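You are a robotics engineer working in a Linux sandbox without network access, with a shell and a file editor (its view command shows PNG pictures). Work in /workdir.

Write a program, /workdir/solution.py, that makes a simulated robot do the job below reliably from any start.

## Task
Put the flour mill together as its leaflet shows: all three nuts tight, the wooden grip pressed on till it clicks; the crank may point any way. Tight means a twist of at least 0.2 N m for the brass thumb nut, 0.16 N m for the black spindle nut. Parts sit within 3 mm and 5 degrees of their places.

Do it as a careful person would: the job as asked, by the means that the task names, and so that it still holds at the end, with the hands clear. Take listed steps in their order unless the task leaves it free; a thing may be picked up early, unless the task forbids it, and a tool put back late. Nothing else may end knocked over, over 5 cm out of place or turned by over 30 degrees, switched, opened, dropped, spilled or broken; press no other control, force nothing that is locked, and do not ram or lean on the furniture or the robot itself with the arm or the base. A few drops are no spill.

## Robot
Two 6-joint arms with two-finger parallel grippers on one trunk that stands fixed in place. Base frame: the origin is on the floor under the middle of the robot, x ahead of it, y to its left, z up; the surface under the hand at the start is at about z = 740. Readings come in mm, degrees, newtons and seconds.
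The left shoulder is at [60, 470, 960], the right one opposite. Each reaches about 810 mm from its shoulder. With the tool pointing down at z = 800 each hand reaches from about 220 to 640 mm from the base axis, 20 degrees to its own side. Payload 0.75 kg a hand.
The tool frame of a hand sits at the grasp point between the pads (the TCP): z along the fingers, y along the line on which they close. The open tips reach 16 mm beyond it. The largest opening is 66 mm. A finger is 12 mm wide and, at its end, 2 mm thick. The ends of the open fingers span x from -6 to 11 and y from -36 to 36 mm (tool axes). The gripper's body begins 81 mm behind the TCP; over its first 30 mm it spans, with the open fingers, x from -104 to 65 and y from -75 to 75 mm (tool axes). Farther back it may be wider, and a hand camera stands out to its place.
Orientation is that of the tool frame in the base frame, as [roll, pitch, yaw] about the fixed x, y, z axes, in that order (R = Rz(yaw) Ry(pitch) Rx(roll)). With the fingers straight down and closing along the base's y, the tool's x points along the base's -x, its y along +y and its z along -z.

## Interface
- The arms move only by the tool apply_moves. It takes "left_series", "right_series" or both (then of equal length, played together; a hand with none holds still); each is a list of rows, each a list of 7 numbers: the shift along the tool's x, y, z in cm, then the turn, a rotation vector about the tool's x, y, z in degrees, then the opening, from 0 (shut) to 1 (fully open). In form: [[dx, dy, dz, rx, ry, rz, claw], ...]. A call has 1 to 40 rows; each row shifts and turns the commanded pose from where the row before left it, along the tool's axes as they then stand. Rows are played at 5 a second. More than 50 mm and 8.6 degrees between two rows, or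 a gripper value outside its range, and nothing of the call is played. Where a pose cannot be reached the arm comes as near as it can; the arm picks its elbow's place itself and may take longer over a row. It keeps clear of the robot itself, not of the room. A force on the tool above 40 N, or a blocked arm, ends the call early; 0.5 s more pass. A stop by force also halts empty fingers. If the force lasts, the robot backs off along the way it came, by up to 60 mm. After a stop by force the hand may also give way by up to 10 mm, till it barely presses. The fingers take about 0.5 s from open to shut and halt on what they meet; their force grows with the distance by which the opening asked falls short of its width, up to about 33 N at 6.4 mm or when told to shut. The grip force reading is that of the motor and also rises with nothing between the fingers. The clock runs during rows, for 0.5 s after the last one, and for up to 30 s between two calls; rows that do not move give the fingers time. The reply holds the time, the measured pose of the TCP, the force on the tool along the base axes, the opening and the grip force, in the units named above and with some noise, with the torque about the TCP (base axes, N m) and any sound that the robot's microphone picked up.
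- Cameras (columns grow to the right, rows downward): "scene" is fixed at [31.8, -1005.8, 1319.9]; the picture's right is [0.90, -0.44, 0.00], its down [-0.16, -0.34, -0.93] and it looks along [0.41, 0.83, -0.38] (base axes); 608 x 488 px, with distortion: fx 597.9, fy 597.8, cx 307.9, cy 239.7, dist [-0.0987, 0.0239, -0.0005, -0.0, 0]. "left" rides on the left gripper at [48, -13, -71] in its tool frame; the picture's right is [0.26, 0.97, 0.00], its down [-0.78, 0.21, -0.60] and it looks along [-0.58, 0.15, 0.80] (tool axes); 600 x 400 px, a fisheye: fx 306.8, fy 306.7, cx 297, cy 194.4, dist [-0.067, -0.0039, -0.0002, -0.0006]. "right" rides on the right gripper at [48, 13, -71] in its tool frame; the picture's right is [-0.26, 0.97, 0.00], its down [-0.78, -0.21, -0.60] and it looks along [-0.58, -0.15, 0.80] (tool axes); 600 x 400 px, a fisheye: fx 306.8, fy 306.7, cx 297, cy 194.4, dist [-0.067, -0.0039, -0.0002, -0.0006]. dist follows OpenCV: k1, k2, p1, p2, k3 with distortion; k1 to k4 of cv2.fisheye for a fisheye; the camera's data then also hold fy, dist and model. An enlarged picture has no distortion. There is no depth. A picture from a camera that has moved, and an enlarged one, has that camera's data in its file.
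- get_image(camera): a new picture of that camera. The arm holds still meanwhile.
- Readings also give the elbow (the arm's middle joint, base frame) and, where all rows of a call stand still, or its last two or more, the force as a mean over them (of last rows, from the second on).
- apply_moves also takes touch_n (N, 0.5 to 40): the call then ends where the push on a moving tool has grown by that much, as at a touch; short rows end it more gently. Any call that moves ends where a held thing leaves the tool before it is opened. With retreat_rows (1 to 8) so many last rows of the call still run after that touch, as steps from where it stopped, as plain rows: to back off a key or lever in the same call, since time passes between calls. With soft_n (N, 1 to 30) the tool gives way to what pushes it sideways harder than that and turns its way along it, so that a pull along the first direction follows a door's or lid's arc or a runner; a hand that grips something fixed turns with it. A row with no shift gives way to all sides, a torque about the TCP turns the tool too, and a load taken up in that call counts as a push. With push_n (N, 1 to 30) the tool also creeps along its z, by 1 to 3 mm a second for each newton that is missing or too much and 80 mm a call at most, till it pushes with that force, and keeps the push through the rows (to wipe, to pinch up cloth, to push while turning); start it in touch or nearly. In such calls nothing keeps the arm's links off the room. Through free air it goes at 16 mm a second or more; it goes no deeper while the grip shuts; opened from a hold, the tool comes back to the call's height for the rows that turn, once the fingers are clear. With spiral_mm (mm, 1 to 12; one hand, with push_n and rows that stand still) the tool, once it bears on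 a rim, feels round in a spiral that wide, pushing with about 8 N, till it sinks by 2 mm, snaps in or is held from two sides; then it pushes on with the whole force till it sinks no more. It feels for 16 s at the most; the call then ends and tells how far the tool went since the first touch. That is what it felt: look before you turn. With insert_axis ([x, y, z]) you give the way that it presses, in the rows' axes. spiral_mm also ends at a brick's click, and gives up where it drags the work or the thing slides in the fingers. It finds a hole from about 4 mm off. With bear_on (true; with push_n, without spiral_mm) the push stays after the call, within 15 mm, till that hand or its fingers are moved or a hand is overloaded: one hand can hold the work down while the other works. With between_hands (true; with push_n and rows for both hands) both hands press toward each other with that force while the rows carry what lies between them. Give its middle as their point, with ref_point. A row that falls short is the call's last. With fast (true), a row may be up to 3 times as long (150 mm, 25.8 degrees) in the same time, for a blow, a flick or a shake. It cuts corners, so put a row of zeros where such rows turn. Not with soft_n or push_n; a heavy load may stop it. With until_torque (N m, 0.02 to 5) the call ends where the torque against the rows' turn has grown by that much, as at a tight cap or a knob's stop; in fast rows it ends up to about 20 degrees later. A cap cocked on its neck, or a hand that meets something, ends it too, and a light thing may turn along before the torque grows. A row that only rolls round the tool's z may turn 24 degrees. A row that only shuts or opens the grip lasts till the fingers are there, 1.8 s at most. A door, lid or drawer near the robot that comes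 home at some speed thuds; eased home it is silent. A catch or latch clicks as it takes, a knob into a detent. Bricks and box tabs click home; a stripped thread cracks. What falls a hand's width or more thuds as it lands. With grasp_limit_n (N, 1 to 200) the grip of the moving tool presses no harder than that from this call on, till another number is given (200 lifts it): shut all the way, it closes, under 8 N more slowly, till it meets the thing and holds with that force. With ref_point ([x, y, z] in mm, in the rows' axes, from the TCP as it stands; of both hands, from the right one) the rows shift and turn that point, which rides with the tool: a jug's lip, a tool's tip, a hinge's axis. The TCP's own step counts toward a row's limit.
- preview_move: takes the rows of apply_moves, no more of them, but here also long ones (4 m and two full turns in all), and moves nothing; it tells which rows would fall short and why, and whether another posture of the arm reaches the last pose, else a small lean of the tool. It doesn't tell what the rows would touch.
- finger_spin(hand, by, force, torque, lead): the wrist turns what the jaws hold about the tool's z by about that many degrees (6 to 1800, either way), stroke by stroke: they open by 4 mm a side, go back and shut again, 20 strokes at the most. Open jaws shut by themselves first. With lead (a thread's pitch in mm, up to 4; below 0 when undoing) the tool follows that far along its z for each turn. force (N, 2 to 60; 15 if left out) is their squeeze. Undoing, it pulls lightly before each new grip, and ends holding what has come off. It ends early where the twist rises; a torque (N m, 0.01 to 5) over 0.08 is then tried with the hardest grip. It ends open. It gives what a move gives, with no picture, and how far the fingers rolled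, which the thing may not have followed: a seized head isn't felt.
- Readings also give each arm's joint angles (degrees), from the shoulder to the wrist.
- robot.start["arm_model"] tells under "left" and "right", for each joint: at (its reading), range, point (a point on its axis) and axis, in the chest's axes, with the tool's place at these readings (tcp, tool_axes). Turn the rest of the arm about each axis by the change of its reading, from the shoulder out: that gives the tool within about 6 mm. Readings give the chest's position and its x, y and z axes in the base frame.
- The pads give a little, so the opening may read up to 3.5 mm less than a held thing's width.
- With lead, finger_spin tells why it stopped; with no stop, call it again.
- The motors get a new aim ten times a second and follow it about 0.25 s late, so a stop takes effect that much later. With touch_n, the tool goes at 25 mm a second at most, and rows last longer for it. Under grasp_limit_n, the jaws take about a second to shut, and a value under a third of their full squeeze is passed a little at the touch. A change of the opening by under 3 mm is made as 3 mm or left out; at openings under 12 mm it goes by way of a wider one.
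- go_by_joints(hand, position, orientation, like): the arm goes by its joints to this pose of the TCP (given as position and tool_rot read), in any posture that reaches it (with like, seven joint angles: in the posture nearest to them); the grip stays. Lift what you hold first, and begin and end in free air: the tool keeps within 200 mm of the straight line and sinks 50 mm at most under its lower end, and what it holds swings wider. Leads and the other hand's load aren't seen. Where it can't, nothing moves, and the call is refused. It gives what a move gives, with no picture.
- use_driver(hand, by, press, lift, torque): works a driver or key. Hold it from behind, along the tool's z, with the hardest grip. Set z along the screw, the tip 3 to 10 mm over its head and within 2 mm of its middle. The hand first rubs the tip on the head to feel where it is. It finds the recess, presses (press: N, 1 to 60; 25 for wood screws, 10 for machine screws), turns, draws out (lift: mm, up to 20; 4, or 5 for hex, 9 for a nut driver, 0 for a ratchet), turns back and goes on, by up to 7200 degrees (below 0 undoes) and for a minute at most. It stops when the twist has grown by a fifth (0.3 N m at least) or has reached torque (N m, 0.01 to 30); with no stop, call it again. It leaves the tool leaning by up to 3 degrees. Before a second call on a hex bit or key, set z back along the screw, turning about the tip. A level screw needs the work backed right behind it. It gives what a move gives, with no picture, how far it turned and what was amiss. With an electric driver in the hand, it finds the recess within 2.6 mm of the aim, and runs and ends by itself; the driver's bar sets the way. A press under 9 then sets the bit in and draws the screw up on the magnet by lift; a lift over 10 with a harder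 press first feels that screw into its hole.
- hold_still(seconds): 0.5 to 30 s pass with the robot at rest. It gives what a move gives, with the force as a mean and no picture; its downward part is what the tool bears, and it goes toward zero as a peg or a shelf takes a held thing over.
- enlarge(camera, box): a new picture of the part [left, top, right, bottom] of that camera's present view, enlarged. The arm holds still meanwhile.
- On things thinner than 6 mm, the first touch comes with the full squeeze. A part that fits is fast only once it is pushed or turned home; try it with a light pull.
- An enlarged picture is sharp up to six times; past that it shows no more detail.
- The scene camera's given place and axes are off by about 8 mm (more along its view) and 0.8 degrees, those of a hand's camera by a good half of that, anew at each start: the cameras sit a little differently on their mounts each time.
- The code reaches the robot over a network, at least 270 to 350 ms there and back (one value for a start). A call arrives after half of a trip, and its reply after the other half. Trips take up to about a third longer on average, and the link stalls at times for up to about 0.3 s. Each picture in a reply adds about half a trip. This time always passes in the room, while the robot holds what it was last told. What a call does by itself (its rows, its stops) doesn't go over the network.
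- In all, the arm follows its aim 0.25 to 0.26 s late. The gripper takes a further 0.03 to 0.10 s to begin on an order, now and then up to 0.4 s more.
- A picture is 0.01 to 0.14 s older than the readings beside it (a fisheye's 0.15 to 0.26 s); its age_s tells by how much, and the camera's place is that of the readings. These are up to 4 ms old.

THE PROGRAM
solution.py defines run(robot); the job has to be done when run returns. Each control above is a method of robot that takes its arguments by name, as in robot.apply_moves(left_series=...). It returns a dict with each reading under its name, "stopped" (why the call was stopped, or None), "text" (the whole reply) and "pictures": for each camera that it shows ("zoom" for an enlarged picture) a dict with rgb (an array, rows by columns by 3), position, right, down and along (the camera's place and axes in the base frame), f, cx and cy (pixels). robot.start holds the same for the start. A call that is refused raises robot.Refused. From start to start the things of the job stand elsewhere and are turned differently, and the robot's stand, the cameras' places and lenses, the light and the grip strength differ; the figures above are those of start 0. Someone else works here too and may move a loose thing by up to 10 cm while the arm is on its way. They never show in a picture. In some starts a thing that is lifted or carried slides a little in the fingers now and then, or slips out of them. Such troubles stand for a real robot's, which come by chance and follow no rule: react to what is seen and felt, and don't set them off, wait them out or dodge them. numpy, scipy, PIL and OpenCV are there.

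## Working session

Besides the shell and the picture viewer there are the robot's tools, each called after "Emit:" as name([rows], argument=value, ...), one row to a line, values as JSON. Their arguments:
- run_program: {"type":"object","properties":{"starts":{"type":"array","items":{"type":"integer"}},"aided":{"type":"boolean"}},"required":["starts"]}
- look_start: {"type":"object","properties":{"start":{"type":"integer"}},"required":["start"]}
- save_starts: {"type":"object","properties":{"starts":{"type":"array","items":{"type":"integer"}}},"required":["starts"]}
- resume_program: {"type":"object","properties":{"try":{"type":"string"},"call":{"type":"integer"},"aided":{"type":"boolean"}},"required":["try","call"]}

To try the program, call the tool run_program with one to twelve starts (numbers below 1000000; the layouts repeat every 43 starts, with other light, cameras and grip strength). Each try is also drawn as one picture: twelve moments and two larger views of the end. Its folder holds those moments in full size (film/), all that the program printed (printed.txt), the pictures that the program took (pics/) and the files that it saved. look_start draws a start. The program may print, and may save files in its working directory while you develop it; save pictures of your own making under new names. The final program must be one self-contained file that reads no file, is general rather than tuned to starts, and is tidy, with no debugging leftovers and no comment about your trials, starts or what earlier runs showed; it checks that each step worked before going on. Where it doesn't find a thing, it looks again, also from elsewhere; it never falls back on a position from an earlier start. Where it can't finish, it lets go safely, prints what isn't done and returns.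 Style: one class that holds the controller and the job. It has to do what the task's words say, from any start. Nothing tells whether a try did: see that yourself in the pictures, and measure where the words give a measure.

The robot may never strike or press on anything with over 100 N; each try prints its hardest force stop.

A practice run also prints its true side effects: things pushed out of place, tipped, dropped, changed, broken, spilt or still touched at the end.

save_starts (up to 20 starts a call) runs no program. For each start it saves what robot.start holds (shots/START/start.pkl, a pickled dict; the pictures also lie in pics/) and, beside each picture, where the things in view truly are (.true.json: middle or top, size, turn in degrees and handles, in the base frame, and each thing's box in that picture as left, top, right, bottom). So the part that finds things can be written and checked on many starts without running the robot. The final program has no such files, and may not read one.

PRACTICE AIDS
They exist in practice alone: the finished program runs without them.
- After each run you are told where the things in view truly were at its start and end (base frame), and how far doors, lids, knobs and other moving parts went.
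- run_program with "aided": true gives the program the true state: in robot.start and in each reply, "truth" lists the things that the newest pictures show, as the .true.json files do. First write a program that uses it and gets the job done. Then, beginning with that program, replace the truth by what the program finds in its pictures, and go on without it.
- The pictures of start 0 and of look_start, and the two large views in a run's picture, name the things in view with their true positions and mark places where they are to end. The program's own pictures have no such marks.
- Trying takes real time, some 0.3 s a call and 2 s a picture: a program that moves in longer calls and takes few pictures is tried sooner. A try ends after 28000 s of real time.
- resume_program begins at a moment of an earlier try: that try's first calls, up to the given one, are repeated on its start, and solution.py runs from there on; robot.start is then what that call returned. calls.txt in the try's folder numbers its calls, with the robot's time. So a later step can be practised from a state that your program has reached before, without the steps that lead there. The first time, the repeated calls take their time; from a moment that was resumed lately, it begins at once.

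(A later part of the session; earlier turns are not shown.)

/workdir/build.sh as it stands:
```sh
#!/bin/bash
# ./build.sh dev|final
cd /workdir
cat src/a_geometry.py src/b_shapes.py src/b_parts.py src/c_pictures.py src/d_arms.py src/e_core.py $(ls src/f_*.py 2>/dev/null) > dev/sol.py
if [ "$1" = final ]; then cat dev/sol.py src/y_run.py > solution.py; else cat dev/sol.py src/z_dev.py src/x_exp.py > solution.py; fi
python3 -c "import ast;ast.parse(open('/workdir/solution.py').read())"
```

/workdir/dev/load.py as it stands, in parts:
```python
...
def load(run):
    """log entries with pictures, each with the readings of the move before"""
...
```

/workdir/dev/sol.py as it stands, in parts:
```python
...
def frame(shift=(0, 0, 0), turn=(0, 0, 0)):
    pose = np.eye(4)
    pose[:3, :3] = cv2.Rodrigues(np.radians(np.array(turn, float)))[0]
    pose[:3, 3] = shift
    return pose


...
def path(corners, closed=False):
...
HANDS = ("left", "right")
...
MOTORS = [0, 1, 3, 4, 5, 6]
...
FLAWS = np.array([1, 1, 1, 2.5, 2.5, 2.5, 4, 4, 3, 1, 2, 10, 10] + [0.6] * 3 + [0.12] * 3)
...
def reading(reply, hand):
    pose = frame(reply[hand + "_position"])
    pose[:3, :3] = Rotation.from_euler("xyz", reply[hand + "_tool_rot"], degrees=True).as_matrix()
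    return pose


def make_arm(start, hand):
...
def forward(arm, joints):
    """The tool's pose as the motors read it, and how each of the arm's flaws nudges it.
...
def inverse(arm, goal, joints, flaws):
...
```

```bash
cd /workdir && cat src/f_4_parts.py
```

```text
    # ------------------------------------------------------------ picking

    def mounted(self):
        return [name for name in self.parts() if self.items[name].parent in PARTS]

    def check_hold(self, hand):
        arm = self.arms[hand]
        if arm.held and (arm.width < max(PARTS[arm.held].width - 6, 0.3) or "left the tool" in str(self.reply["stopped"])):
            raise Setback(f"the {arm.held} slipped out")

    def grasp(self, name):
        """Closes a hand on a part; gives that hand."""
        part, (cost, hand, grasp) = PARTS[name], self.plan_pick(name)
        if cost > 400:
            raise Setback(f"the {name} cannot be taken where it is")
        arm = self.arms[hand]

        def above(lift):
            return flat(0, 0, lift) @ self.pose(name) @ grasp

        clear = self.bones(name)[:, 2].max() - carry(above(0), 16 * Z)[2] + 10
        arm.opening = 66
        self.travel(hand, above(clear + 50), self.post(other(hand)))
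        for lift in (clear, 0):
            self.loosen(name, [1, 1, 0.3, 0, 0, bool(part.period)])
            if not self.look(hand, name) and name not in self.mounted():
                self.lose(name)
                raise Setback(f"the {name} is not where it was")
            if not lift:
                self.squeeze(**{hand: part.width + (7 if name in self.mounted() else 20)})
            self.move({hand: [above(lift)]}, 12)
        for _ in range(2):
            off = gap(self.pose(hand), above(0))
            if off[2] > 4 and self.reply[hand + "_wrist_force"][2] > 12:
                raise Setback(f"the fingers met something on their way to the {name}")
            if norm(off[:3]) > 1.5:
                self.move({hand: [above(0)]})
        self.squeeze(**{hand: 0})
        if not max(part.width - 5, 0.3) < arm.width < part.width + 5:
            raise Setback(f"the fingers missed the {name}")
        held = inv(self.pose(hand)) @ self.pose(name)
        held[1, 3] = inv(grasp)[1, 3]
        arm.held, arm.taken = name, Record(pose=self.pose(name), hold=held, on_mill=name in self.mounted())
        self.enter(name, hand, held, [1, 0.7, 1, 1.5, 2, 2])
        return hand

    def lift(self, name, hand):
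        """Lifts a grasped part off the table, or draws it off the mill, and sees how it sits in the fingers."""
        part, taken, shift = PARTS[name], self.arms[hand].taken, 25 * Z
        if taken.on_mill:
            way = self.pose("body")[:3, :3] @ part.way
            shift = way * (part.gates[0] + 16 - gap(taken.pose, self.seat(name, 0))[:3] @ way)
        self.move({hand: [flat(*shift) @ self.pose(hand)]}, 12)
        self.check_hold(hand)
        if not self.look(hand, name):
            raise Setback(f"the {name} does not show in the fingers")
        self.check_slide(name, hand)

    def check_slide(self, name, hand):
        slid = gap(inv(self.items[name].pose), inv(self.arms[hand].taken.hold))
        if norm(slid[:3]) > 8 or norm(slid[3:5]) > 22:
            raise Setback(f"the {name} slid in the fingers")

    def open_up(self, hand, top):
        """Lets the arm's strain go, opens the fingers and lifts them over a height."""
        self.move({hand: [self.pose(hand)]})
        self.squeeze(**{hand: self.arms[hand].width + 7})
        self.arms[hand].held = None
        self.move({hand: [flat(0, 0, max(top - carry(self.pose(hand), 16 * Z)[2], 0) + 20) @ self.pose(hand)]}, 15)
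        self.squeeze(**{hand: 66})

    def set_down(self, hand):
        """Puts a held part back where it stood on the table."""
        arm, name = self.arms[hand], self.arms[hand].held
        place = self.places[name]
        goal = place @ inv(self.items[name].pose)
        if lean(goal) < 120:
            goal = place @ inv(arm.taken.hold)
        if norm(gap(self.pose(hand), goal)[:2]) > 15:
            self.travel(hand, flat(0, 0, 25) @ goal)
        self.move({hand: [flat(0, 0, -1.5) @ goal]}, 8, contact=True)
        self.check_hold(hand)
        self.enter(name, None, place, [3, 3, 1.5, 0.05, 0.05, 5 * bool(PARTS[name].period)])
        self.open_up(hand, self.bones(name)[:, 2].max())

    def free_hands(self):
        """Leaves both hands open and empty after a setback."""
        for hand, arm in self.arms.items():
            try:
                self.check_hold(hand)
                if arm.held:
                    self.set_down(hand)
            except Setback:
                self.lose(arm.held)
                arm.held = None
            if arm.opening < 66:
                self.open_up(hand, carry(self.pose(hand), 16 * Z)[2] + 20)

    # ------------------------------------------------------------ placing

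    def sight(self, name, hand, gate):
        """Measures a held part against the mill, with its own hand's camera and with the other one from the side."""
        self.loosen("body", [0.2, 0.2, 0.05, 0.01, 0.01, 0.05])
        self.loosen(name, [0.1, 0.1, 0.1, 0.2, 0.3, 0.1])
        if PARTS[name].on != "body":
            self.loosen(PARTS[name].on, [0, 0, 0, 0, 0, 2])
        rest = [key for key in self.mounted() if key != "drawer"]
        own = self.look(hand, name, ["body"], rest)
        side = self.look(other(hand), name, [], ["body", *rest], [self.seat(name, 0, gate)[:3, 3] - 30 * Z])
        if not own and not side:
            raise Setback(f"the {name} does not show in the fingers")
        self.check_slide(name, hand)

    def miss(self, name, yaw, out):
        """How far a part's leading end is from a place on its way to the seat: along that way, and across it."""
        part = PARTS[name]
        way, nose = self.pose("body")[:3, :3] @ part.way, -part.way * (BONES[part.kind] @ -part.way).max()
        off = carry(self.pose(name), nose) - carry(self.seat(name, yaw, out), nose)
        return off @ way, norm(np.cross(off, way))

    def lag(self, name, yaw):
        """How far out of its seat the hindmost point of a part's leading end is."""
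        part, bones = PARTS[name], BONES[PARTS[name].kind]
        front = bones[bones @ part.way < (bones @ part.way).min() + 5]
        return ((carry(inv(self.seat(name, yaw)) @ self.pose(name), front) - front) @ part.way).max()

    def lead(self, name, yaw, out, pace=8, contact=False, **options):
        """Leads a held part to that far out of its seat; tells how far out it then is."""
        hand = self.items[name].parent
        self.move({hand: [self.seat(name, yaw, out) @ inv(self.items[name].pose)]}, pace, rest=2, contact=contact, **options)
        self.check_hold(hand)
        return self.miss(name, yaw, 0)[0]

    def stir(self, name, yaw, size):
        """Bears lightly on a held part while it circles and rocks a little, so that it may find its way."""
        hand, way, out = self.items[name].parent, PARTS[name].way, self.miss(name, yaw, 0)[0]
        self.lead(name, yaw, out)
        self.play({hand: [self.seat(name, yaw + 2.5 * size * np.sin(1.5 * angle), out - min(angle * 2, 5))
                          @ frame(size * np.sin(angle / 4) * carry(frame(turn=np.degrees(angle) * way), Y))
                          @ inv(self.items[name].pose) for angle in np.linspace(0, 4 * np.pi, 20)[1:]]}, contact=True)
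        self.check_hold(hand)

    def line_up(self, name, hand, yaw, gate):
        """Brings a held part just short of a gate, in line with its seat."""
        if not 9 < self.miss(name, yaw, gate)[0] < 22:
            self.lead(name, yaw, gate + 11)
        self.sight(name, hand, gate)
        self.lead(name, yaw, gate + 4)
        self.sight(name, hand, gate)
        for _ in range(5):
            self.lead(name, yaw, gate + 2)
            if self.miss(name, yaw, gate + 2)[1] < 0.6:
                break
        say("   miss", np.round(self.miss(name, yaw, gate + 2), 2), gap(self.pose(name), self.seat(name, yaw, gate + 2)).round(2))

    def pass_gate(self, name, hand, yaw, gate):
        for attempt in range(4):
            self.line_up(name, hand, yaw, gate)
            self.lead(name, yaw, max(gate - 8, -2), 4, True)
            for size in (1 + 0.6 * attempt, 0):
                self.look(hand, name)
                say("   gate", gate, "lag %.1f" % self.lag(name, yaw))
                if self.lag(name, yaw) < max(gate - 3, 3, PARTS[name].thread + 1.4):
                    return
                if size:
                    self.stir(name, yaw, size)
        raise Setback(f"the {name} does not go on")

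    def descend(self, name, yaw, goal):
        """Leads a held part on to that far out of its seat, or firmly home; tells how far out it ends."""
        for attempt in range(6):
            out = self.lead(name, yaw, goal or -2, 8, True, touch_n=22)
            say("   out", out)
            if out < (goal + 4 if goal else 0.8):
                break
            if out > 4:
                self.stir(name, yaw, 1 + 0.3 * attempt)
        return out

    def enter_seated(self, name, yaw):
        part = PARTS[name]
        self.enter(name, part.on, flat(*part.seat, yaw), [0.6, 0.6, 0.7, 0.4, 0.4, 3 * bool(part.period)])

    def withdraw(self, hand):
        self.open_up(hand, max(self.bones(name)[:, 2].max() for name in ("body", *self.mounted())))
        self.travel(hand, self.post(hand))

    def place(self, name, hand):
        """Takes a held part to its seat and lets go; gives how far out of its seat it may be at most."""
        part = PARTS[name]
        self.look(other(hand), "body")
        yaw, drop = self.plan_place(name, hand, inv(self.items[name].pose))[1]
        self.travel(hand, self.seat(name, yaw, part.gates[0] + 16) @ inv(self.items[name].pose))
        for gate in part.gates:
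            if gate > drop:
                self.pass_gate(name, hand, yaw, gate)
        out = self.descend(name, yaw, drop + part.thread)
        self.enter_seated(name, yaw)
        self.withdraw(hand)
        return max(out, 0) + 4

    def behold(self, points):
        """Both hands' pictures of some points on the mill."""
        views = []
        self.loosen("body", [0.3, 0.3, 0.05, 0.01, 0.01, 0.1])
        for hand in HANDS:
            views.append(self.shoot(hand, np.vstack([*points, carry(self.pose("body"), level(oblong(-40, 40, -64, 64), 56))])))
            self.match(views[-1], "body", self.jolt("body"))
        return views

    def judge(self, views, name, pose, jolt):
        """How well some pictures show a part within a jolt of a pose on its parent."""
        item = self.items[name]
        former, item.pose = item.pose, pose
        fits = [fit for fit in (self.fit(view, name, jolt)[0] for view in views) if fit and fit.count]
        item.pose = former
        return np.average([merit(fit) for fit in fits], weights=[fit.count ** 0.5 for fit in fits]) if fits else 0

    def follow_turn(self, name):
        """Finds anew how a part stands that is free to turn on the spindle."""
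        item, jolt = self.items[name], np.r_[PARTS[name].sag * np.array([0.05, 0.05, 0.05, 0.6, 0.6]), 7]
        poses = [item.pose @ flat(0, 0, 0, turn) for turn in np.arange(0, PARTS[name].period, 20)]
        views = self.behold([carry(self.pose(item.parent) @ pose, BONES[name]) for pose in poses])
        item.pose = max(poses, key=lambda pose: self.judge(views, name, pose, jolt))
        self.loosen(name, jolt)
        for view in views:
            self.match(view, name)
        say("   turn", name, heading(self.pose(name)) - 90, lean(item.pose))

    def inspect(self, name, most):
        """How far out of its seat, up to the most given, both hands' cameras show a part; infinite if they don't."""
        part, item = PARTS[name], self.items[name]
        if part.on == "crank":
            self.follow_turn("crank")
        views = self.behold([self.bones(name) + out * self.pose(part.on)[:3, :3] @ part.way for out in (0, most)])

        def case(out, jolt):
            pose = nudge(item.pose, np.r_[out * part.way, 0, 0, 0])
            return Record(score=self.judge(views, name, pose, jolt) - 0.1 * any(jolt), pose=pose, jolt=jolt)

        cases = [case(out, [0] * 6) for out in np.arange(0, most + 2, 2.5)]
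        if max(case.score for case in cases) < 0.7:
            cases += [case(out, [2, 2, 2, 5, 5, 5 * bool(part.period)]) for out in np.arange(2, most + 5, 7)]
        say("   inspect", name, np.round([case.score for case in cases], 2))
        best = max(cases, key=lambda case: case.score)
        item.pose = best.pose
        if best.score < part.least:
            return np.inf
        self.loosen(name, best.jolt)
        for view in views:
            self.match(view, name)
        say("   seat", name, (item.pose[:3, 3] - part.seat).round(2), "lean %.1f yaw %.1f" % (lean(item.pose), heading(item.pose)))
        return max((item.pose[:3, 3] - part.seat) @ part.way, 0.6 * (lean(item.pose) - part.sag))
```

```bash
cd /workdir && cat /tmp/hist.py; python3 /tmp/hist.py 039_start5 380 800 shaft bridge | head -60; grep -n "^>\|^note\|^!\|checkpoint" runs/039_start5/log.txt | sed -n 30,100p
```

```text
import sys,pickle
c,f=pickle.load(open(f'/workdir/runs/{sys.argv[1]}/tap.pkl','rb')); prev={}
lo,hi=int(sys.argv[2]),int(sys.argv[3])
for k,(n,kw,r) in enumerate(c):
    cnt={}
    for t in r.get('truth',[]):
        if any(a in t['name'] for a in sys.argv[4:]):
            i=cnt[t['name']]=cnt.get(t['name'],0)+1
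            d=(t['centre'],t['yaw'],t.get('tilt'),t['foot_top_z'])
            seen=prev.setdefault(t['name'],[])
            if d not in seen[-3:]:
                seen.append(d)
                if lo<=k<=hi: print(k,'t%.0f'%r.get('t',0),t['name'],*d)
410 t1019 red bridge bar [619.0, -230.0, 762.0] -90.0 0 [758.0, 766.0]
411 t1021 red bridge bar [617.0, -230.0, 782.0] -90.0 1 [777.0, 786.0]
412 t0 red bridge bar [617.0, -230.0, 782.0] -90.0 1 [777.0, 787.0]
413 t0 red bridge bar [618.0, -230.0, 783.0] -90.0 1 [778.0, 787.0]
414 t1030 red bridge bar [293.0, -4.0, 941.0] 153.0 0 [937.0, 946.0]
416 t0 red bridge bar [293.0, -3.0, 941.0] 153.0 0 [937.0, 946.0]
417 t1035 red bridge bar [297.0, -2.0, 927.0] 153.0 1 [923.0, 932.0]
419 t0 red bridge bar [297.0, -3.0, 927.0] 153.0 1 [922.0, 931.0]
420 t1040 red bridge bar [296.0, -5.0, 920.0] 153.0 0 [916.0, 925.0]
421 t1042 red bridge bar [297.0, -6.0, 921.0] 153.0 0 [916.0, 925.0]
422 t1044 red bridge bar [297.0, -6.0, 923.0] 153.0 0 [918.0, 927.0]
423 t1046 red bridge bar [298.0, -5.0, 924.0] 153.0 1 [919.0, 928.0]
424 t1048 red bridge bar [296.0, -5.0, 924.0] 153.0 0 [920.0, 929.0]
425 t1050 red bridge bar [297.0, -4.0, 919.0] 153.0 1 [914.0, 923.0]
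426 t0 red bridge bar [297.0, -5.0, 919.0] 153.0 1 [914.0, 923.0]
427 t0 red bridge bar [297.0, -5.0, 918.0] 153.0 1 [914.0, 923.0]
428 t0 red bridge bar [297.0, -5.0, 918.0] 153.0 1 [914.0, 922.0]
429 t1056 red bridge bar [297.0, -4.0, 911.0] 153.0 1 [906.0, 915.0]
431 t0 red bridge bar [297.0, -4.0, 910.0] 153.0 1 [906.0, 915.0]
432 t1061 red bridge bar [298.0, -4.0, 910.0] 154.0 2 [905.0, 915.0]
433 t1063 red bridge bar [297.0, -4.0, 910.0] 153.0 1 [905.0, 914.0]
434 t1065 red bridge bar [298.0, -4.0, 910.0] 153.0 1 [905.0, 914.0]
435 t1067 red bridge bar [298.0, -4.0, 910.0] 153.0 0 [906.0, 914.0]
436 t1070 red bridge bar [298.0, -3.0, 910.0] 153.0 1 [905.0, 914.0]
437 t1072 drive shaft [296.0, -5.0, 870.0] -161.0 0 [822.0, 918.0]
437 t1072 red bridge bar [295.0, -5.0, 889.0] 153.0 1 [885.0, 893.0]
439 t1076 red bridge bar [295.0, -5.0, 881.0] 153.0 0 [877.0, 885.0]
441 t1079 red bridge bar [296.0, -5.0, 881.0] 153.0 0 [877.0, 885.0]
442 t1083 drive shaft [297.0, -4.0, 881.0] -128.0 0 [833.0, 929.0]
442 t1083 red bridge bar [293.0, -10.0, 924.0] 165.0 57 [900.0, 948.0]
443 t1085 red bridge bar [293.0, -10.0, 924.0] 165.0 57 [899.0, 949.0]
222:> place #169 t472 bush left
225:> pass_gate #171 t481 bush left 116
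253:> inspect #187 t514 bush 33.55900777941158
261:checkpoint bush call 189
262:> grasp #189 t514 shaft
274:> place #198 t539 shaft left
277:> pass_gate #200 t548 shaft left 107
316:> inspect #221 t590 shaft 4.740636565666312
324:checkpoint shaft call 223
330:> grasp #225 t590 beige stone
342:> place #234 t616 beige stone left
345:> pass_gate #236 t624 beige stone left 105
381:> inspect #252 t659 beige stone 35.15028084384243
389:checkpoint beige stone call 254
390:> grasp #254 t659 casing
403:> place #264 t692 casing left
406:> pass_gate #266 t701 casing left 134
441:> pass_gate #278 t721 casing left 38
484:> inspect #297 t763 casing 25.866825256399274
492:checkpoint casing call 299
493:> grasp #299 t763 hopper
507:> place #310 t791 hopper left
510:> pass_gate #312 t800 hopper left 95
547:> pass_gate #322 t815 hopper left 6
597:> inspect #341 t855 hopper 4.575173535205492
605:checkpoint hopper call 343
606:> grasp #343 t855 pillar 1
620:> place #354 t885 pillar 1 right
623:> pass_gate #356 t896 pillar 1 right 102
669:> inspect #370 t928 pillar 1 4
677:checkpoint pillar 1 call 372
678:> grasp #372 t928 pillar 2
691:> place #382 t955 pillar 2 right
694:> pass_gate #384 t964 pillar 2 right 102
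746:> inspect #400 t996 pillar 2 28.46102514971603
754:checkpoint pillar 2 call 402
755:> grasp #402 t996 bridge
768:> place #412 t1021 bridge right
771:> pass_gate #414 t1030 bridge right 41
822:> pass_gate #426 t1050 bridge right 20
880:> inspect #444 t1090 bridge 4
884:note the bridge is not in its place
885:> recover #446 t1090 bridge
888:> inspect #447 t1095 bridge 45
892:> find #449 t1095 bridge
893:> search #449 t1095
897:> search #453 t1108 340
907:> grasp #464 t1129 bridge
912:! Setback in grasp the bridge is not where it was
913:note the bridge is not where it was
914:> recover #466 t1137 bridge
915:> find #466 t1137 bridge
916:> search #466 t1137
920:> search #469 t1143 340
930:> survey #480 t1165
931:> search #480 t1165 400
944:> search #509 t1221 330
974:> search #549 t1308 380
993:! Setback in find the bridge was not found
994:! Setback in recover the bridge was not found
995:note the bridge was not found
996:> recover #574 t1352 bridge
997:> find #574 t1352 bridge
998:> search #574 t1352
1002:> search #577 t1361 340
1012:> survey #588 t1382
1013:> search #588 t1382 400
1026:> search #616 t1441 330
1056:> search #654 t1529 380
1075:> grasp #679 t1575 bridge
1080:! Setback in grasp the bridge is not where it was
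```

```bash
cd /workdir && sed -n 755,770p runs/039_start5/log.txt | cut -c1-220; echo ...; sed -n 855,892p runs/039_start5/log.txt | cut -c1-220; python3 - <<'E'
import pickle,numpy as np
c,f=pickle.load(open('/workdir/runs/039_start5/tap.pkl','rb'))
for k in range(436,444):
    n,kw,r=c[k]
    print(k,n,r.get('right_position'),r.get('right_tool_rot'),r.get('right_width'),r.get('right_finger_force'),r.get('right_wrist_force'),r.get('stopped'),r.get('heard'))
    if 'right_series' in kw: print('   ',np.round(np.sum(kw['right_series'],0)[:6],2),len(kw['right_series']),kw['right_series'][-1][6]*66)
E
```

```text
> grasp #402 t996 bridge
   plan bridge right cost 23.9 tilt 25 swing 68 place 6.2 [0 0] 0.1s
   #403 right to [ 628. -227.  842.] err [ 0.5 -2.1 -6.  -1.1 -0.1 -0.1] F [2. 1. 3.] w 66.0
   #403 left  to [177. 163. 979.] err [-0.   0.  -3.6  0.3  0.3  0.1] F [-2.  3.  0.] w 66.0
   v171 right bridge        ok  0.95 n 417 u0.9 [-2.5  0.2  1.5 -0.1 -0.  -0.4] 0.4s
   #405 right to [ 625. -227.  793.] err [ 0.7 -0.6 -3.8 -0.2  0.2  0. ] F [ 0. -0.  1.] w 66.0
   v172 right bridge        ok  0.90 n 376 u0.3 [ 0.  -0.2  0.1 -0.  -0.  -0. ] 0.2s
   #407 squeeze {'right': 50} [(50.1, 0.1)]
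   #408 right to [ 625. -227.  777.] err [ 0.1 -0.4  2.2  0.   0.1 -0.2] F [3. 1. 2.] w 50.1
   #409 right to [ 625. -227.  777.] err [ 0.3  0.8  0.6  0.  -0.2  0.1] F [-4.  0.  3.] w 50.1
   #410 squeeze {'right': 0} [(29.4, 33.5)]
   #411 right to [ 625. -227.  800.] err [-1.1 -0.  -5.6 -0.5  0.6  0.2] F [ 1.  0. -6.] w 29.4
   v173 right bridge        ok  0.92 n 340 u0.4 [ 0.1  0.3 -0.1  0.2 -0.2 -0. ] 0.3s
> place #412 t1021 bridge right
   v174 left  body          ok  0.75 n 702 u0.8 [-0.2 -0.2 -0.1 -0.   0.  -0. ] 0.5s
   #414 right to [298.   0. 950.] err [-2.9  0.1  2.6 -0.1 -0.5  0.1] F [-2. -7. -2.] w 29.4
...
   v183 left  body          REJ 0.59 n 130 u3.1 [ 0.4 -0.   0.1 -0.  -0.   0. ] 0.1s
   v183 left  grey stone    hidden
   v183 left  bush          hidden
   v183 left  shaft         ok  0.71 n 138 u2.9 [ 0.2  0.2  0.1  0.  -0.   0. ] 0.1s
   v183 left  beige stone   hidden
   v183 left  casing        ok  0.56 n  36 u1.3 [ 0.  -0.2 -0.  -0.  -0.   0. ] 0.0s
   v183 left  hopper        ok  0.86 n 575 u3.6 [ 0.2 -0.1  0.1  0.   0.   0. ] 0.1s
   v183 left  pillar 1      ok  0.80 n  72 u1.0 [-0.   0.   0.1 -0.  -0.  -0. ] 0.0s
   v183 left  pillar 2      ok  0.53 n  51 u1.1 [ 0.   0.   0.1 -0.  -0.   0. ] 0.0s
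   #432 right to [298.   0. 915.] err [ 0.6  0.6  7.1  0.5 -1.   0.6] F [ 2.  8. 13.] w 29.4
   #433 right to [298.   0. 915.] err [ 0.7  0.8  7.1  0.5 -0.5  0.3] F [-3. -7.  9.] w 29.4
   #434 right to [298.   0. 915.] err [ 1.   0.8  7.1  0.4 -0.4  0.2] F [-3. -6. 18.] w 29.4
   #435 right to [298.   0. 915.] err [ 1.1  0.9  6.7  0.5 -0.5  0. ] F [-2. -2. 22.] w 29.4
   #436 right to [298.   0. 915.] err [ 1.6  1.5  6.3  0.7 -0.5  0. ] F [-2. -4. 28.] w 29.4
   miss [6.35 2.37] [ 1.72  1.66  6.34  0.67 -0.48  0.01]
   #437 right to [298.   0. 905.] err [ -1.   -0.9 -13.2  -0.6   0.9  -0.3] F [ 3.  7. 19.] w 29.4 strain [ 0.1 -1.2 -0.2 -0.6  0.5 -0.3]
   v184 right bridge        JLT 0.82 n 290 u1.4 [ 1.5 -0.7  9.3  0.8 -0.9  0.3] 0.4s
   gate 20 lag 8.2
   #439 right to [297.   1. 881.] err [ 0.3 -1.6 -5.5 -0.6  0.4 -0.3] F [ 0. -1. 10.] w 26.4 strain [ 0.3 -1.8 -0.1 -0.9  0.  -0.3]
   out -7.554889553535102
   #440 right to [297.  -1. 876.] err [ -0.5  -0.8 -12.8  -0.9   0.5  -0.1] F [ 0. -3. 17.] w 24.0
   #441 squeeze {'right': 31.0} [(30.0, 0.0)]
   #442 right to [295.  -3. 965.] err [ -6.8  -1.7 -16.5  -1.3   1.4   0.3] F [ 1.  3. -4.] w 30.9
   #443 squeeze {'right': 66} [(66.0, 0.0)]
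   #444 right to [ 177. -165.  979.] err [ 2.1  0.5  8.1  1.3 -0.7 -0.4] F [2. 5. 1.] w 66.0
> inspect #444 t1090 bridge 4
   v185 left  body          ok  0.78 n 861 u1.8 [ 0.2 -0.5 -0.3  0.  -0.   0. ] 0.3s
   v186 right body          ok  0.76 n 639 u1.1 [-0.6  0.8 -0.1  0.1  0.1  0. ] 0.3s
   inspect bridge [-0.03  0.01  0.05  0.01]
note the bridge is not in its place
> recover #446 t1090 bridge
   #447 left  to [178. 163. 979.] err [ 0.5  1.1  0.9 -0.  -0.4 -0. ] F [ 1. -2. -3.] w 66.0
   #447 right to [ 177. -165.  979.] err [ 1.9  0.  -3.6 -0.5  0.2  0. ] F [1. 0. 3.] w 66.0
> inspect #447 t1095 bridge 45
   v187 left  body          ok  0.74 n 743 u0.9 [ 0.1 -0.3 -0.2 -0.   0.  -0. ] 0.6s
   v188 right body          ok  0.77 n 595 u1.3 [-0.1  0.6  0.3  0.  -0.   0. ] 0.2s
   inspect bridge [ 0.01  0.04  0.05  0.05  0.07  0.08  0.06  0.09  0.11  0.13  0.14  0.11  0.1   0.09  0.14  0.12  0.09  0.14  0.18 -0.01  0.12  0.22  0.25  0.17  0.16  0.19]
> find #449 t1095 bridge
436 apply_moves [301.7, -6.2, 921.1] [-179.2, 27.5, 155.6] 29.4 32.9 [-2.3, -4.5, 27.7] None None
    [ 0.36 -0.11  0.57  0.57  0.25 -0.28] 5 0.0
437 apply_moves [299.2, -8.3, 891.9] [-177.3, 26.8, 156.2] 29.4 32.5 [2.9, 7.1, 18.6] None None
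    [ 0.93 -0.16  1.35  0.63  0.14 -0.55] 9 0.0
438 enlarge None None None None None None None
439 apply_moves [299.2, -8.0, 876.5] [-176.2, 26.7, 156.4] 26.4 32.9 [0.1, -1.0, 10.5] None None
    [ 0.38  0.46  0.54 -0.3  -0.23  0.01] 5 0.0
440 apply_moves [298.7, -8.6, 863.9] [-175.0, 26.6, 156.8] 24.0 32.6 [0.3, -3.3, 17.3] None None
    [ 0.82 -0.3   1.65  2.    0.61 -0.18] 3 0.0
441 apply_moves [297.8, -9.8, 857.6] [-174.5, 26.2, 156.4] 30.0 0.0 [0.9, -0.5, 11.2] None None
    [0. 0. 0. 0. 0. 0.] 2 31.0
442 apply_moves [290.2, -11.7, 949.5] [-172.5, 25.4, 156.9] 30.9 0.5 [0.6, 2.6, -4.0] None None
    [ -5.3   -0.81 -11.    -1.23   0.42   1.18] 12 31.0
443 apply_moves [291.1, -12.5, 951.4] [-172.5, 25.6, 156.9] 66.0 0.0 [1.6, 6.7, -1.5] None None
    [0. 0. 0. 0. 0. 0.] 2 66.0
```

```bash
cd /workdir && grep -l "left the tool" runs/*/log.txt runs/*/printed.txt 2>/dev/null; grep -H "left the tool\|slid in the\|slipped out" runs/*/log.txt | grep -v "^.*! Setback" | cut -c1-260; ls runs | wc -l; cat runs/039_start3/*.txt | grep -i "slip\|someone\|moved" | head
```

```text
runs/016_start1/log.txt
runs/029_start2/log.txt
runs/030_start2/log.txt
runs/032_start2/log.txt
runs/039_start0/log.txt
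runs/039_start3/log.txt
runs/039_start4/log.txt
runs/039_start6/log.txt
runs/016_start1/log.txt:   #19 apply_moves stopped in row 5 (left hand): the held thing left the tool; the commanded pose is now the measured one stopped in row 5 (left hand): the held thing left the tool; the commanded pose is now the measured one
runs/029_start2/log.txt:   #2 apply_moves stopped in row 7 (right hand): the held thing left the tool; the commanded pose is now the measured one stopped in row 7 (right hand): the held thing left the tool; the commanded pose is now the measured one
runs/030_start2/log.txt:   #13 apply_moves stopped in row 1 (right hand): the held thing left the tool; the commanded pose is now the measured one stopped in row 1 (right hand): the held thing left the tool; the commanded pose is now the measured one
runs/032_start2/log.txt:note the thumb nut 1 slid in the fingers
runs/032_start2/log.txt:   #233 apply_moves stopped in row 3 (left hand): the held thing left the tool; the commanded pose is now the measured one stopped in row 3 (left hand): the held thing left the tool; the commanded pose is now the measured one
runs/032_start2/log.txt:note the thumb nut 1 slipped out
runs/037_start2/log.txt:    raise Setback(f"the {arm.held} slipped out")
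runs/037_start2/log.txt:<run_path>.Setback: the grip slipped out
runs/039_start0/log.txt:   #747 apply_moves stopped in row 9 (right hand): the held thing left the tool; the commanded pose is now the measured one stopped in row 9 (right hand): the held thing left the tool; the commanded pose is now the measured one
runs/039_start3/log.txt:note the casing slid in the fingers
runs/039_start3/log.txt:   #798 apply_moves stopped in row 7 (right hand): the held thing left the tool; the commanded pose is now the measured one heard: thud | stopped in row 7 (right hand): the held thing left the tool; the commanded pose is now the measure
runs/039_start3/log.txt:note the thumb nut 2 slipped out
runs/039_start4/log.txt:   #901 apply_moves stopped in row 5 (right hand): the held thing left the tool; the commanded pose is now the measured one stopped in row 5 (right hand): the held thing left the tool; the commanded pose is now the measured one
runs/039_start4/log.txt:note the crank slipped out
runs/039_start6/log.txt:note the hopper slid in the fingers
runs/039_start6/log.txt:   #315 apply_moves stopped in row 26 (left hand): the held thing left the tool; the commanded pose is now the measured one stopped in row 26 (left hand): the held thing left the tool; the commanded pose is now the measured one
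61
! Setback in place the thumb nut 2 slipped out
note the thumb nut 2 slipped out
```

```bash
cd /workdir && ls runs/039_start3 | grep -v "^v[0-9]" | head -40; python3 /tmp/hist.py 039_start3 785 830 "thumb nut" | head -30; grep -n "slipped out" runs/039_start4/log.txt | head -3; df -h /workdir | tail -1
```

```text
calls.txt
film
film.png
log.txt
pics
printed.txt
solution.py
state_beigestone.pkl
state_body.pkl
state_bridge.pkl
state_bush.pkl
state_casing.pkl
state_drawer.pkl
state_greystone.pkl
state_hopper.pkl
state_pillar1.pkl
state_pillar2.pkl
state_shaft.pkl
state_survey.pkl
state_thumbnut1.pkl
tap.pkl
794 t1740 brass thumb nut [499.0, -233.0, 757.0] -91.0 1 [750.0, 764.0]
795 t1743 brass thumb nut [498.0, -234.0, 778.0] -91.0 1 [771.0, 785.0]
795 t1743 brass thumb nut [240.0, 24.0, 892.0] -53.0 0 [885.0, 899.0]
796 t0 brass thumb nut [498.0, -234.0, 778.0] -91.0 1 [771.0, 786.0]
797 t0 brass thumb nut [498.0, -234.0, 779.0] -91.0 1 [771.0, 786.0]
798 t1747 brass thumb nut [534.0, -256.0, 763.0] 129.0 90 [746.0, 780.0]
798 t1747 brass thumb nut [240.0, 24.0, 892.0] -53.0 0 [885.0, 899.0]
1762:note the crank slipped out
/dev/vda        252G  5.6G   76G   7% /
```

```bash
cd /workdir && for s in "0 747" "4 901" "6 315" "3 798"; do set -- $s; echo "== start $1"; n=$(grep -n "#$2 apply_moves" runs/039_start$1/log.txt | head -1 | cut -d: -f1); sed -n "$((n-9)),$((n+8))p" runs/039_start$1/log.txt | cut -c1-170; done; python3 /tmp/hist.py 039_start4 893 905 crank | grep -v "grip\|board"; python3 /tmp/hist.py 039_start6 300 325 hopper
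```

```text
== start 0
   #741 left  to [181. 161. 979.] err [-0.8  1.4 -4.1  0.6  0.5  0.1] F [-2.  4. -2.] w 66.0
   #742 squeeze {'right': 44} [(43.9, 0.0)]
   #743 roll -153 -> -149.74458408073215 [304.1   0.4 975.3] F [-2. -4. -2.] w 43.9 0.1
   v269 right spindle nut   ok  0.81 n 392 u1.3 [-0.2 -0.6  0.3 -0.  -0.2 -0. ] 0.2s
   v269 right body          hidden
   v269 right bridge        ok  0.76 n 208 u1.3 [-0.1  0.3 -0.2  0.1 -0.   0. ] 0.1s
   #745 right to [305.  -2. 941.] err [-1.  -0.3 -2.4 -0.4 -0.  -0.1] F [ 5. 13.  0.] w 43.9
   nut [ -0.2  -0.2 188.2] off [-1.  -0.3 -2.4]
   #746 squeeze {'right': 30.5} [(31.0, 3.0)]
   #747 apply_moves stopped in row 9 (right hand): the held thing left the tool; the commanded pose is now the measured one stopped in row 9 (right hand): the held thing 
   #747 roll 300 -> 50.9397362024467 [303.9  -2.2 938.5] F [3. 7. 3.] w 30.4 31.4
   #748 squeeze {'right': 44} [(44.6, 0.0)]
   #749 roll -71 -> -20.0802938513336 [303.3  -2.8 938.8] F [ 1. -0. -0.] w 44.6 0.2
   v270 right spindle nut   ok  0.85 n 403 u1.1 [-0.5 -0.3 -0.6  0.   0.1 -0. ] 0.2s
   v270 right body          hidden
   v270 right bridge        ok  0.78 n  56 u1.3 [ 0.1  0.1  0.6  0.  -0.   0. ] 0.1s
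   #751 right to [305.  -3. 941.] err [-0.2  1.3 -7.4 -0.9  0.5 -0. ] F [ -4. -10.  -2.] w 44.6
   #752 right to [305.  -3. 941.] err [-0.5  0.1 -2.5  0.  -0.  -0. ] F [ 6. 13.  0.] w 44.6
== start 4
   #893 right to [ 560. -271.  858.] err [-0.4 -3.9 -6.2 -0.7  0.2 -0.1] F [1. 0. 2.] w 66.0
   #893 left  to [175. 159. 979.] err [ 0.7 -1.7 -3.6  0.7  0.1 -0.2] F [-2.  4. -0.] w 66.0
   v314 right crank         ok  0.95 n 482 u0.9 [-2.2  3.8 -2.2 -0.  -0.   1.3] 0.4s
   #895 right to [ 558. -267.  805.] err [ 2.9 -1.2 -1.2 -0.2  0.2  0. ] F [4. 0. 1.] w 66.0
   v315 right crank         ok  0.94 n 516 u0.7 [-0.4  0.2  0.1 -0.1  0.  -0. ] 0.3s
   #897 squeeze {'right': 45} [(45.0, 0.2)]
   #898 right to [ 558. -267.  768.] err [ 1.3  1.7  2.6  0.  -0.2  0.2] F [3. 2. 3.] w 45.0
   #899 right to [ 558. -267.  768.] err [-0.3  0.9 -1.1  0.1 -0.3  0.1] F [2. 1. 4.] w 44.8
   #900 squeeze {'right': 0} [(22.0, 33.2)]
   #901 apply_moves stopped in row 5 (right hand): the held thing left the tool; the commanded pose is now the measured one stopped in row 5 (right hand): the held thing 
   #901 right to [ 558. -266.  791.] err [-0.7 -1.8 -3.5 -0.3  0.8 -0.2] F [ 5.  2. -1.] w 0.0
note the crank slipped out
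   #902 right to [ 557. -268.  788.] err [-0.1  0.  -0.1 -0.   0.   0. ] F [ 6.  2. -0.] w 0.0
   #903 squeeze {'right': 7.0} [(6.0, 0.1)]
   #904 right to [ 555. -269.  828.] err [-1.6 -1.2 -5.6 -0.3  0.4 -0.1] F [ 0.  0. -4.] w 6.0
   #905 squeeze {'right': 66} [(65.6, 0.1)]
> recover #905 t2018 crank
> find #905 t2018 crank
== start 6
   v149 right grey stone    hidden
   v149 right bush          hidden
   v149 right shaft         ok  0.65 n 194 u2.7 [-0.1 -0.  -0.2 -0.  -0.  -0. ] 0.1s
   v149 right beige stone   hidden
   v149 right casing        hidden
! Setback in pass_gate the hopper slid in the fingers
! Setback in place the hopper slid in the fingers
note the hopper slid in the fingers
> set_down #314 t782 left
   #315 apply_moves stopped in row 26 (left hand): the held thing left the tool; the commanded pose is now the measured one stopped in row 26 (left hand): the held thing 
   #315 left  to [596. 357. 819.] err [-1.   1.1  1.1 -0.5 -0.1 -0. ] F [ 4. -2. -0.] w 0.0
! Setback in set_down the hopper slipped out
   #316 left  to [595. 358. 820.] err [-0.1  0.  -0.1 -0.   0.1  0. ] F [ 3. -2.  0.] w 0.0
   #317 squeeze {'left': 7.0} [(6.1, 0.1)]
   #318 left  to [595. 358. 860.] err [-1.1  0.3 -4.8  0.2  0.7  0.2] F [ 2.  0. -4.] w 6.1
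   #319 squeeze {'left': 66} [(66.1, 0.0)]
> recover #319 t799 hopper
> find #319 t799 hopper
== start 3
   #790 squeeze {'right': 46} [(46.0, 0.1)]
   #791 right to [ 506. -232.  769.] err [ 0.2 -0.8  1.7  0.3  0.1 -0.1] F [0. 1. 3.] w 46.0
   #792 right to [ 506. -232.  769.] err [ 0.8 -1.8  0.4 -0.2 -0.3 -0.1] F [-1. -1.  2.] w 46.0
   #793 right to [ 506. -232.  769.] err [-1.5  1.1 -1.6  0.1  0.2  0.1] F [-3. -2.  1.] w 46.0
   #794 squeeze {'right': 0} [(24.8, 32.4)]
   #795 right to [ 504. -231.  793.] err [-1.1 -0.4 -4.2 -0.1  0.3  0. ] F [ 2.  1. -6.] w 24.8
   v296 right thumb nut 2   ok  0.93 n 284 u2.1 [-0.5 -0.5  1.8 -1.2  0.9  0. ] 0.3s
> place #796 t1743 thumb nut 2 right
   v297 left  body          ok  0.78 n 687 u0.8 [ 0.2 -0.2  0.2 -0.   0.   0. ] 0.2s
   #798 apply_moves stopped in row 7 (right hand): the held thing left the tool; the commanded pose is now the measured one heard: thud | stopped in row 7 (right hand): t
   #798 right to [357. -32. 932.] err [ 130.  -181.   -45.    -0.3    1.5   51.9] F [-8. -5. -0.] w 0.0
! Setback in place the thumb nut 2 slipped out
note the thumb nut 2 slipped out
   #799 right to [ 487. -213.  886.] err [-0.   0.4  0.2  0.  -0.1  0.1] F [-6. -5. -0.] w 0.0
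   #800 squeeze {'right': 7.0} [(6.0, 0.1)]
   #801 right to [ 487. -212.  926.] err [-1.4 -0.8 -6.2 -0.3  0.3  0.1] F [ 1.  1. -4.] w 6.0
   #802 squeeze {'right': 66} [(66.0, 0.0)]
> recover #802 t1755 thumb nut 2
900 t2007 mill crank [558.0, -279.0, 765.0] -90.0 0 [750.0, 780.0]
901 t2010 mill crank [555.0, -280.0, 765.0] -91.0 0 [750.0, 780.0]
305 t766 copper hopper [583.0, 304.0, 771.0] -100.0 2 [749.0, 794.0]
306 t768 copper hopper [580.0, 304.0, 788.0] -99.0 1 [767.0, 809.0]
307 t0 copper hopper [580.0, 304.0, 788.0] -99.0 1 [767.0, 810.0]
308 t0 copper hopper [581.0, 304.0, 789.0] -99.0 1 [768.0, 810.0]
309 t778 copper hopper [292.0, -1.0, 965.0] -165.0 1 [944.0, 986.0]
312 t782 copper hopper [296.0, -4.0, 953.0] -165.0 0 [932.0, 974.0]
315 t791 copper hopper [589.0, 286.0, 770.0] -103.0 0 [750.0, 791.0]
```

```bash
cd /workdir
./build.sh dev; cat > /tmp/lagfit.py <<'E'
import sys,pickle,numpy as np
sys.path.insert(0,'/workdir/dev')
from sol import *
np.set_printoptions(precision=3,suppress=True,linewidth=200)
def data(run):
    calls,f=pickle.load(open(f'/workdir/runs/{run}/tap.pkl','rb'))
    start=calls[0][2]; out=[]
    for hand in HANDS:
        arm=make_arm(start,hand); cmd=None; seg=0
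        for k,(n,kw,r) in enumerate(calls[1:],1):
            if n!='apply_moves': continue
            q=np.array(r[hand+'_joint angles'])[MOTORS]; read=reading(r,hand)
            bad=r['stopped'] or 'out of reach' in r['text'] or 'commanded pose is now' in r['text']
            if cmd is None: cmd=reading(start,hand)
            for row in kw.get(hand+'_series',[]): cmd=cmd@frame(np.array(row[:3])*10,row[3:6])
            if bad: cmd=read; seg+=1; continue
            if hand+'_series' not in kw: continue
            q=inverse(arm,read,q,0*FLAWS); qa=inverse(arm,cmd,q,0*FLAWS)
            E=forward(arm,q)[1]; J=E[:,:6]
            tau=np.degrees(J[:3]).T@np.array(r[hand+'_wrist_force'])/1000+J[3:].T@np.array(r[hand+'_wrist_torque'])
            out.append(dict(k=k,hand=hand,seg=seg,q=q,lag=qa-q,tau=tau,F=np.array(r[hand+'_wrist_force']),J=J,read=read,rows=len(kw[hand+'_series']),w=r[hand+'_width']))
    return out
if __name__=='__main__':
  for run in sys.argv[1:]:
    D=data(run)
    for hand in HANDS:
        d=[x for x in D if x['hand']==hand and x['seg']==0]
        lag=np.array([x['lag'] for x in d]); tau=np.array([x['tau'] for x in d])
        print(run,hand,len(d))
        for j in range(6):
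            A=np.c_[tau[:,j],np.ones(len(d))]; c=np.linalg.lstsq(A,lag[:,j],rcond=None)[0]
            print('  j',j,'lag sd %.3f tau sd %.2f'%(lag[:,j].std(),tau[:,j].std()),'fit',c,'res %.3f'%(lag[:,j]-A@c).std())
E
timeout 300 python3 /tmp/lagfit.py 039_start5 039_start0
```

```text
039_start5 left 254
  j 0 lag sd 0.422 tau sd 0.52 fit [-0.493 -0.009] res 0.336
  j 1 lag sd 0.844 tau sd 1.76 fit [-0.296 -0.161] res 0.664
  j 2 lag sd 0.563 tau sd 1.67 fit [-0.175 -0.058] res 0.482
  j 3 lag sd 0.578 tau sd 0.14 fit [0.211 0.146] res 0.577
  j 4 lag sd 0.544 tau sd 1.12 fit [0.025 0.13 ] res 0.544
  j 5 lag sd 0.502 tau sd 0.04 fit [-3.087 -0.179] res 0.486
039_start5 right 210
  j 0 lag sd 0.256 tau sd 0.67 fit [-0.138  0.117] res 0.239
  j 1 lag sd 0.993 tau sd 2.24 fit [-0.275 -0.196] res 0.778
  j 2 lag sd 0.707 tau sd 2.00 fit [-0.158  0.085] res 0.632
  j 3 lag sd 0.606 tau sd 0.34 fit [-0.723  0.392] res 0.552
  j 4 lag sd 0.449 tau sd 1.39 fit [-0.056 -0.107] res 0.442
  j 5 lag sd 0.466 tau sd 0.05 fit [-3.217 -0.043] res 0.437
039_start0 left 224
  j 0 lag sd 0.414 tau sd 0.59 fit [-0.509 -0.075] res 0.285
  j 1 lag sd 0.810 tau sd 2.01 fit [-0.291 -0.17 ] res 0.562
  j 2 lag sd 0.458 tau sd 1.88 fit [-0.138  0.039] res 0.377
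  j 3 lag sd 0.530 tau sd 0.16 fit [-0.336  0.139] res 0.527
  j 4 lag sd 0.327 tau sd 1.19 fit [-0.004 -0.078] res 0.327
  j 5 lag sd 0.458 tau sd 0.04 fit [-2.268 -0.149] res 0.449
039_start0 right 158
  j 0 lag sd 0.371 tau sd 0.77 fit [-0.312 -0.151] res 0.284
  j 1 lag sd 0.888 tau sd 2.27 fit [-0.255 -0.297] res 0.673
  j 2 lag sd 0.523 tau sd 2.01 fit [-0.13  -0.083] res 0.453
  j 3 lag sd 0.541 tau sd 0.28 fit [-0.749 -0.043] res 0.498
  j 4 lag sd 0.393 tau sd 1.45 fit [-0.037 -0.133] res 0.390
  j 5 lag sd 0.473 tau sd 0.04 fit [-2.1   -0.209] res 0.464
```

```bash
cd /workdir && cat > /tmp/lagfit2.py <<'E'
import sys; sys.path.insert(0,'/tmp')
from lagfit import *
for run in sys.argv[1:]:
    D=data(run)
    for hand in HANDS:
        d=[x for x in D if x['hand']==hand]
        P=[(a,b) for a,b in zip(d,d[1:]) if a['seg']==b['seg'] and abs(a['q']-b['q']).max()<6 and abs(a['w']-b['w'])<1]
        dl=np.array([b['lag']-a['lag'] for a,b in P]); dt=np.array([b['tau']-a['tau'] for a,b in P])
        print(run,hand,len(P))
        for j in range(6):
            c=dt[:,j]@dl[:,j]/(dt[:,j]@dt[:,j])
            print('  j',j,'dlag sd %.3f dtau sd %.2f'%(dl[:,j].std(),dt[:,j].std()),'deg/Nm %.3f'%c,'res %.3f'%(dl[:,j]-c*dt[:,j]).std(),'med %.3f'%np.median(abs(dl[:,j]-c*dt[:,j])))
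E
timeout 300 python3 /tmp/lagfit2.py 039_start5 039_start0 039_start4
```

```text
039_start5 left 110
  j 0 dlag sd 0.464 dtau sd 0.71 deg/Nm -0.400 res 0.369 med 0.210
  j 1 dlag sd 0.860 dtau sd 2.01 deg/Nm -0.258 res 0.686 med 0.484
  j 2 dlag sd 0.480 dtau sd 2.25 deg/Nm -0.139 res 0.364 med 0.251
  j 3 dlag sd 0.281 dtau sd 0.24 deg/Nm -0.029 res 0.281 med 0.169
  j 4 dlag sd 0.358 dtau sd 1.38 deg/Nm 0.044 res 0.352 med 0.263
  j 5 dlag sd 0.395 dtau sd 0.05 deg/Nm -1.807 res 0.383 med 0.274
039_start5 right 97
  j 0 dlag sd 0.247 dtau sd 0.77 deg/Nm -0.143 res 0.221 med 0.140
  j 1 dlag sd 0.885 dtau sd 1.59 deg/Nm -0.270 res 0.775 med 0.592
  j 2 dlag sd 0.495 dtau sd 2.24 deg/Nm -0.145 res 0.374 med 0.175
  j 3 dlag sd 0.365 dtau sd 0.24 deg/Nm -0.460 res 0.349 med 0.202
  j 4 dlag sd 0.350 dtau sd 1.55 deg/Nm -0.016 res 0.349 med 0.192
  j 5 dlag sd 0.437 dtau sd 0.06 deg/Nm -1.234 res 0.430 med 0.261
039_start0 left 115
  j 0 dlag sd 0.377 dtau sd 0.59 deg/Nm -0.380 res 0.303 med 0.141
  j 1 dlag sd 0.898 dtau sd 2.17 deg/Nm -0.257 res 0.705 med 0.314
  j 2 dlag sd 0.478 dtau sd 2.54 deg/Nm -0.129 res 0.348 med 0.143
  j 3 dlag sd 0.326 dtau sd 0.19 deg/Nm -0.110 res 0.325 med 0.122
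  j 4 dlag sd 0.354 dtau sd 1.65 deg/Nm 0.018 res 0.353 med 0.148
  j 5 dlag sd 0.383 dtau sd 0.05 deg/Nm -1.566 res 0.374 med 0.199
039_start0 right 175
  j 0 dlag sd 0.238 dtau sd 0.62 deg/Nm -0.150 res 0.219 med 0.088
  j 1 dlag sd 0.858 dtau sd 2.23 deg/Nm -0.166 res 0.776 med 0.307
  j 2 dlag sd 0.412 dtau sd 2.72 deg/Nm -0.100 res 0.310 med 0.203
  j 3 dlag sd 0.246 dtau sd 0.24 deg/Nm -0.352 res 0.231 med 0.123
  j 4 dlag sd 0.300 dtau sd 1.77 deg/Nm 0.026 res 0.296 med 0.198
  j 5 dlag sd 0.334 dtau sd 0.05 deg/Nm -3.129 res 0.300 med 0.146
039_start4 left 214
  j 0 dlag sd 0.216 dtau sd 0.85 deg/Nm -0.091 res 0.202 med 0.089
  j 1 dlag sd 0.773 dtau sd 2.35 deg/Nm -0.227 res 0.548 med 0.280
  j 2 dlag sd 0.446 dtau sd 2.09 deg/Nm -0.138 res 0.341 med 0.214
  j 3 dlag sd 0.314 dtau sd 0.38 deg/Nm -0.383 res 0.281 med 0.163
  j 4 dlag sd 0.359 dtau sd 1.45 deg/Nm -0.066 res 0.346 med 0.181
  j 5 dlag sd 0.565 dtau sd 0.09 deg/Nm -4.612 res 0.364 med 0.231
039_start4 right 169
  j 0 dlag sd 0.202 dtau sd 0.72 deg/Nm -0.160 res 0.166 med 0.084
  j 1 dlag sd 0.877 dtau sd 2.24 deg/Nm -0.165 res 0.800 med 0.410
  j 2 dlag sd 0.522 dtau sd 2.99 deg/Nm -0.118 res 0.386 med 0.252
  j 3 dlag sd 0.226 dtau sd 0.23 deg/Nm -0.312 res 0.215 med 0.103
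  j 4 dlag sd 0.344 dtau sd 1.90 deg/Nm 0.008 res 0.343 med 0.182
  j 5 dlag sd 0.344 dtau sd 0.05 deg/Nm -2.129 res 0.326 med 0.169
```

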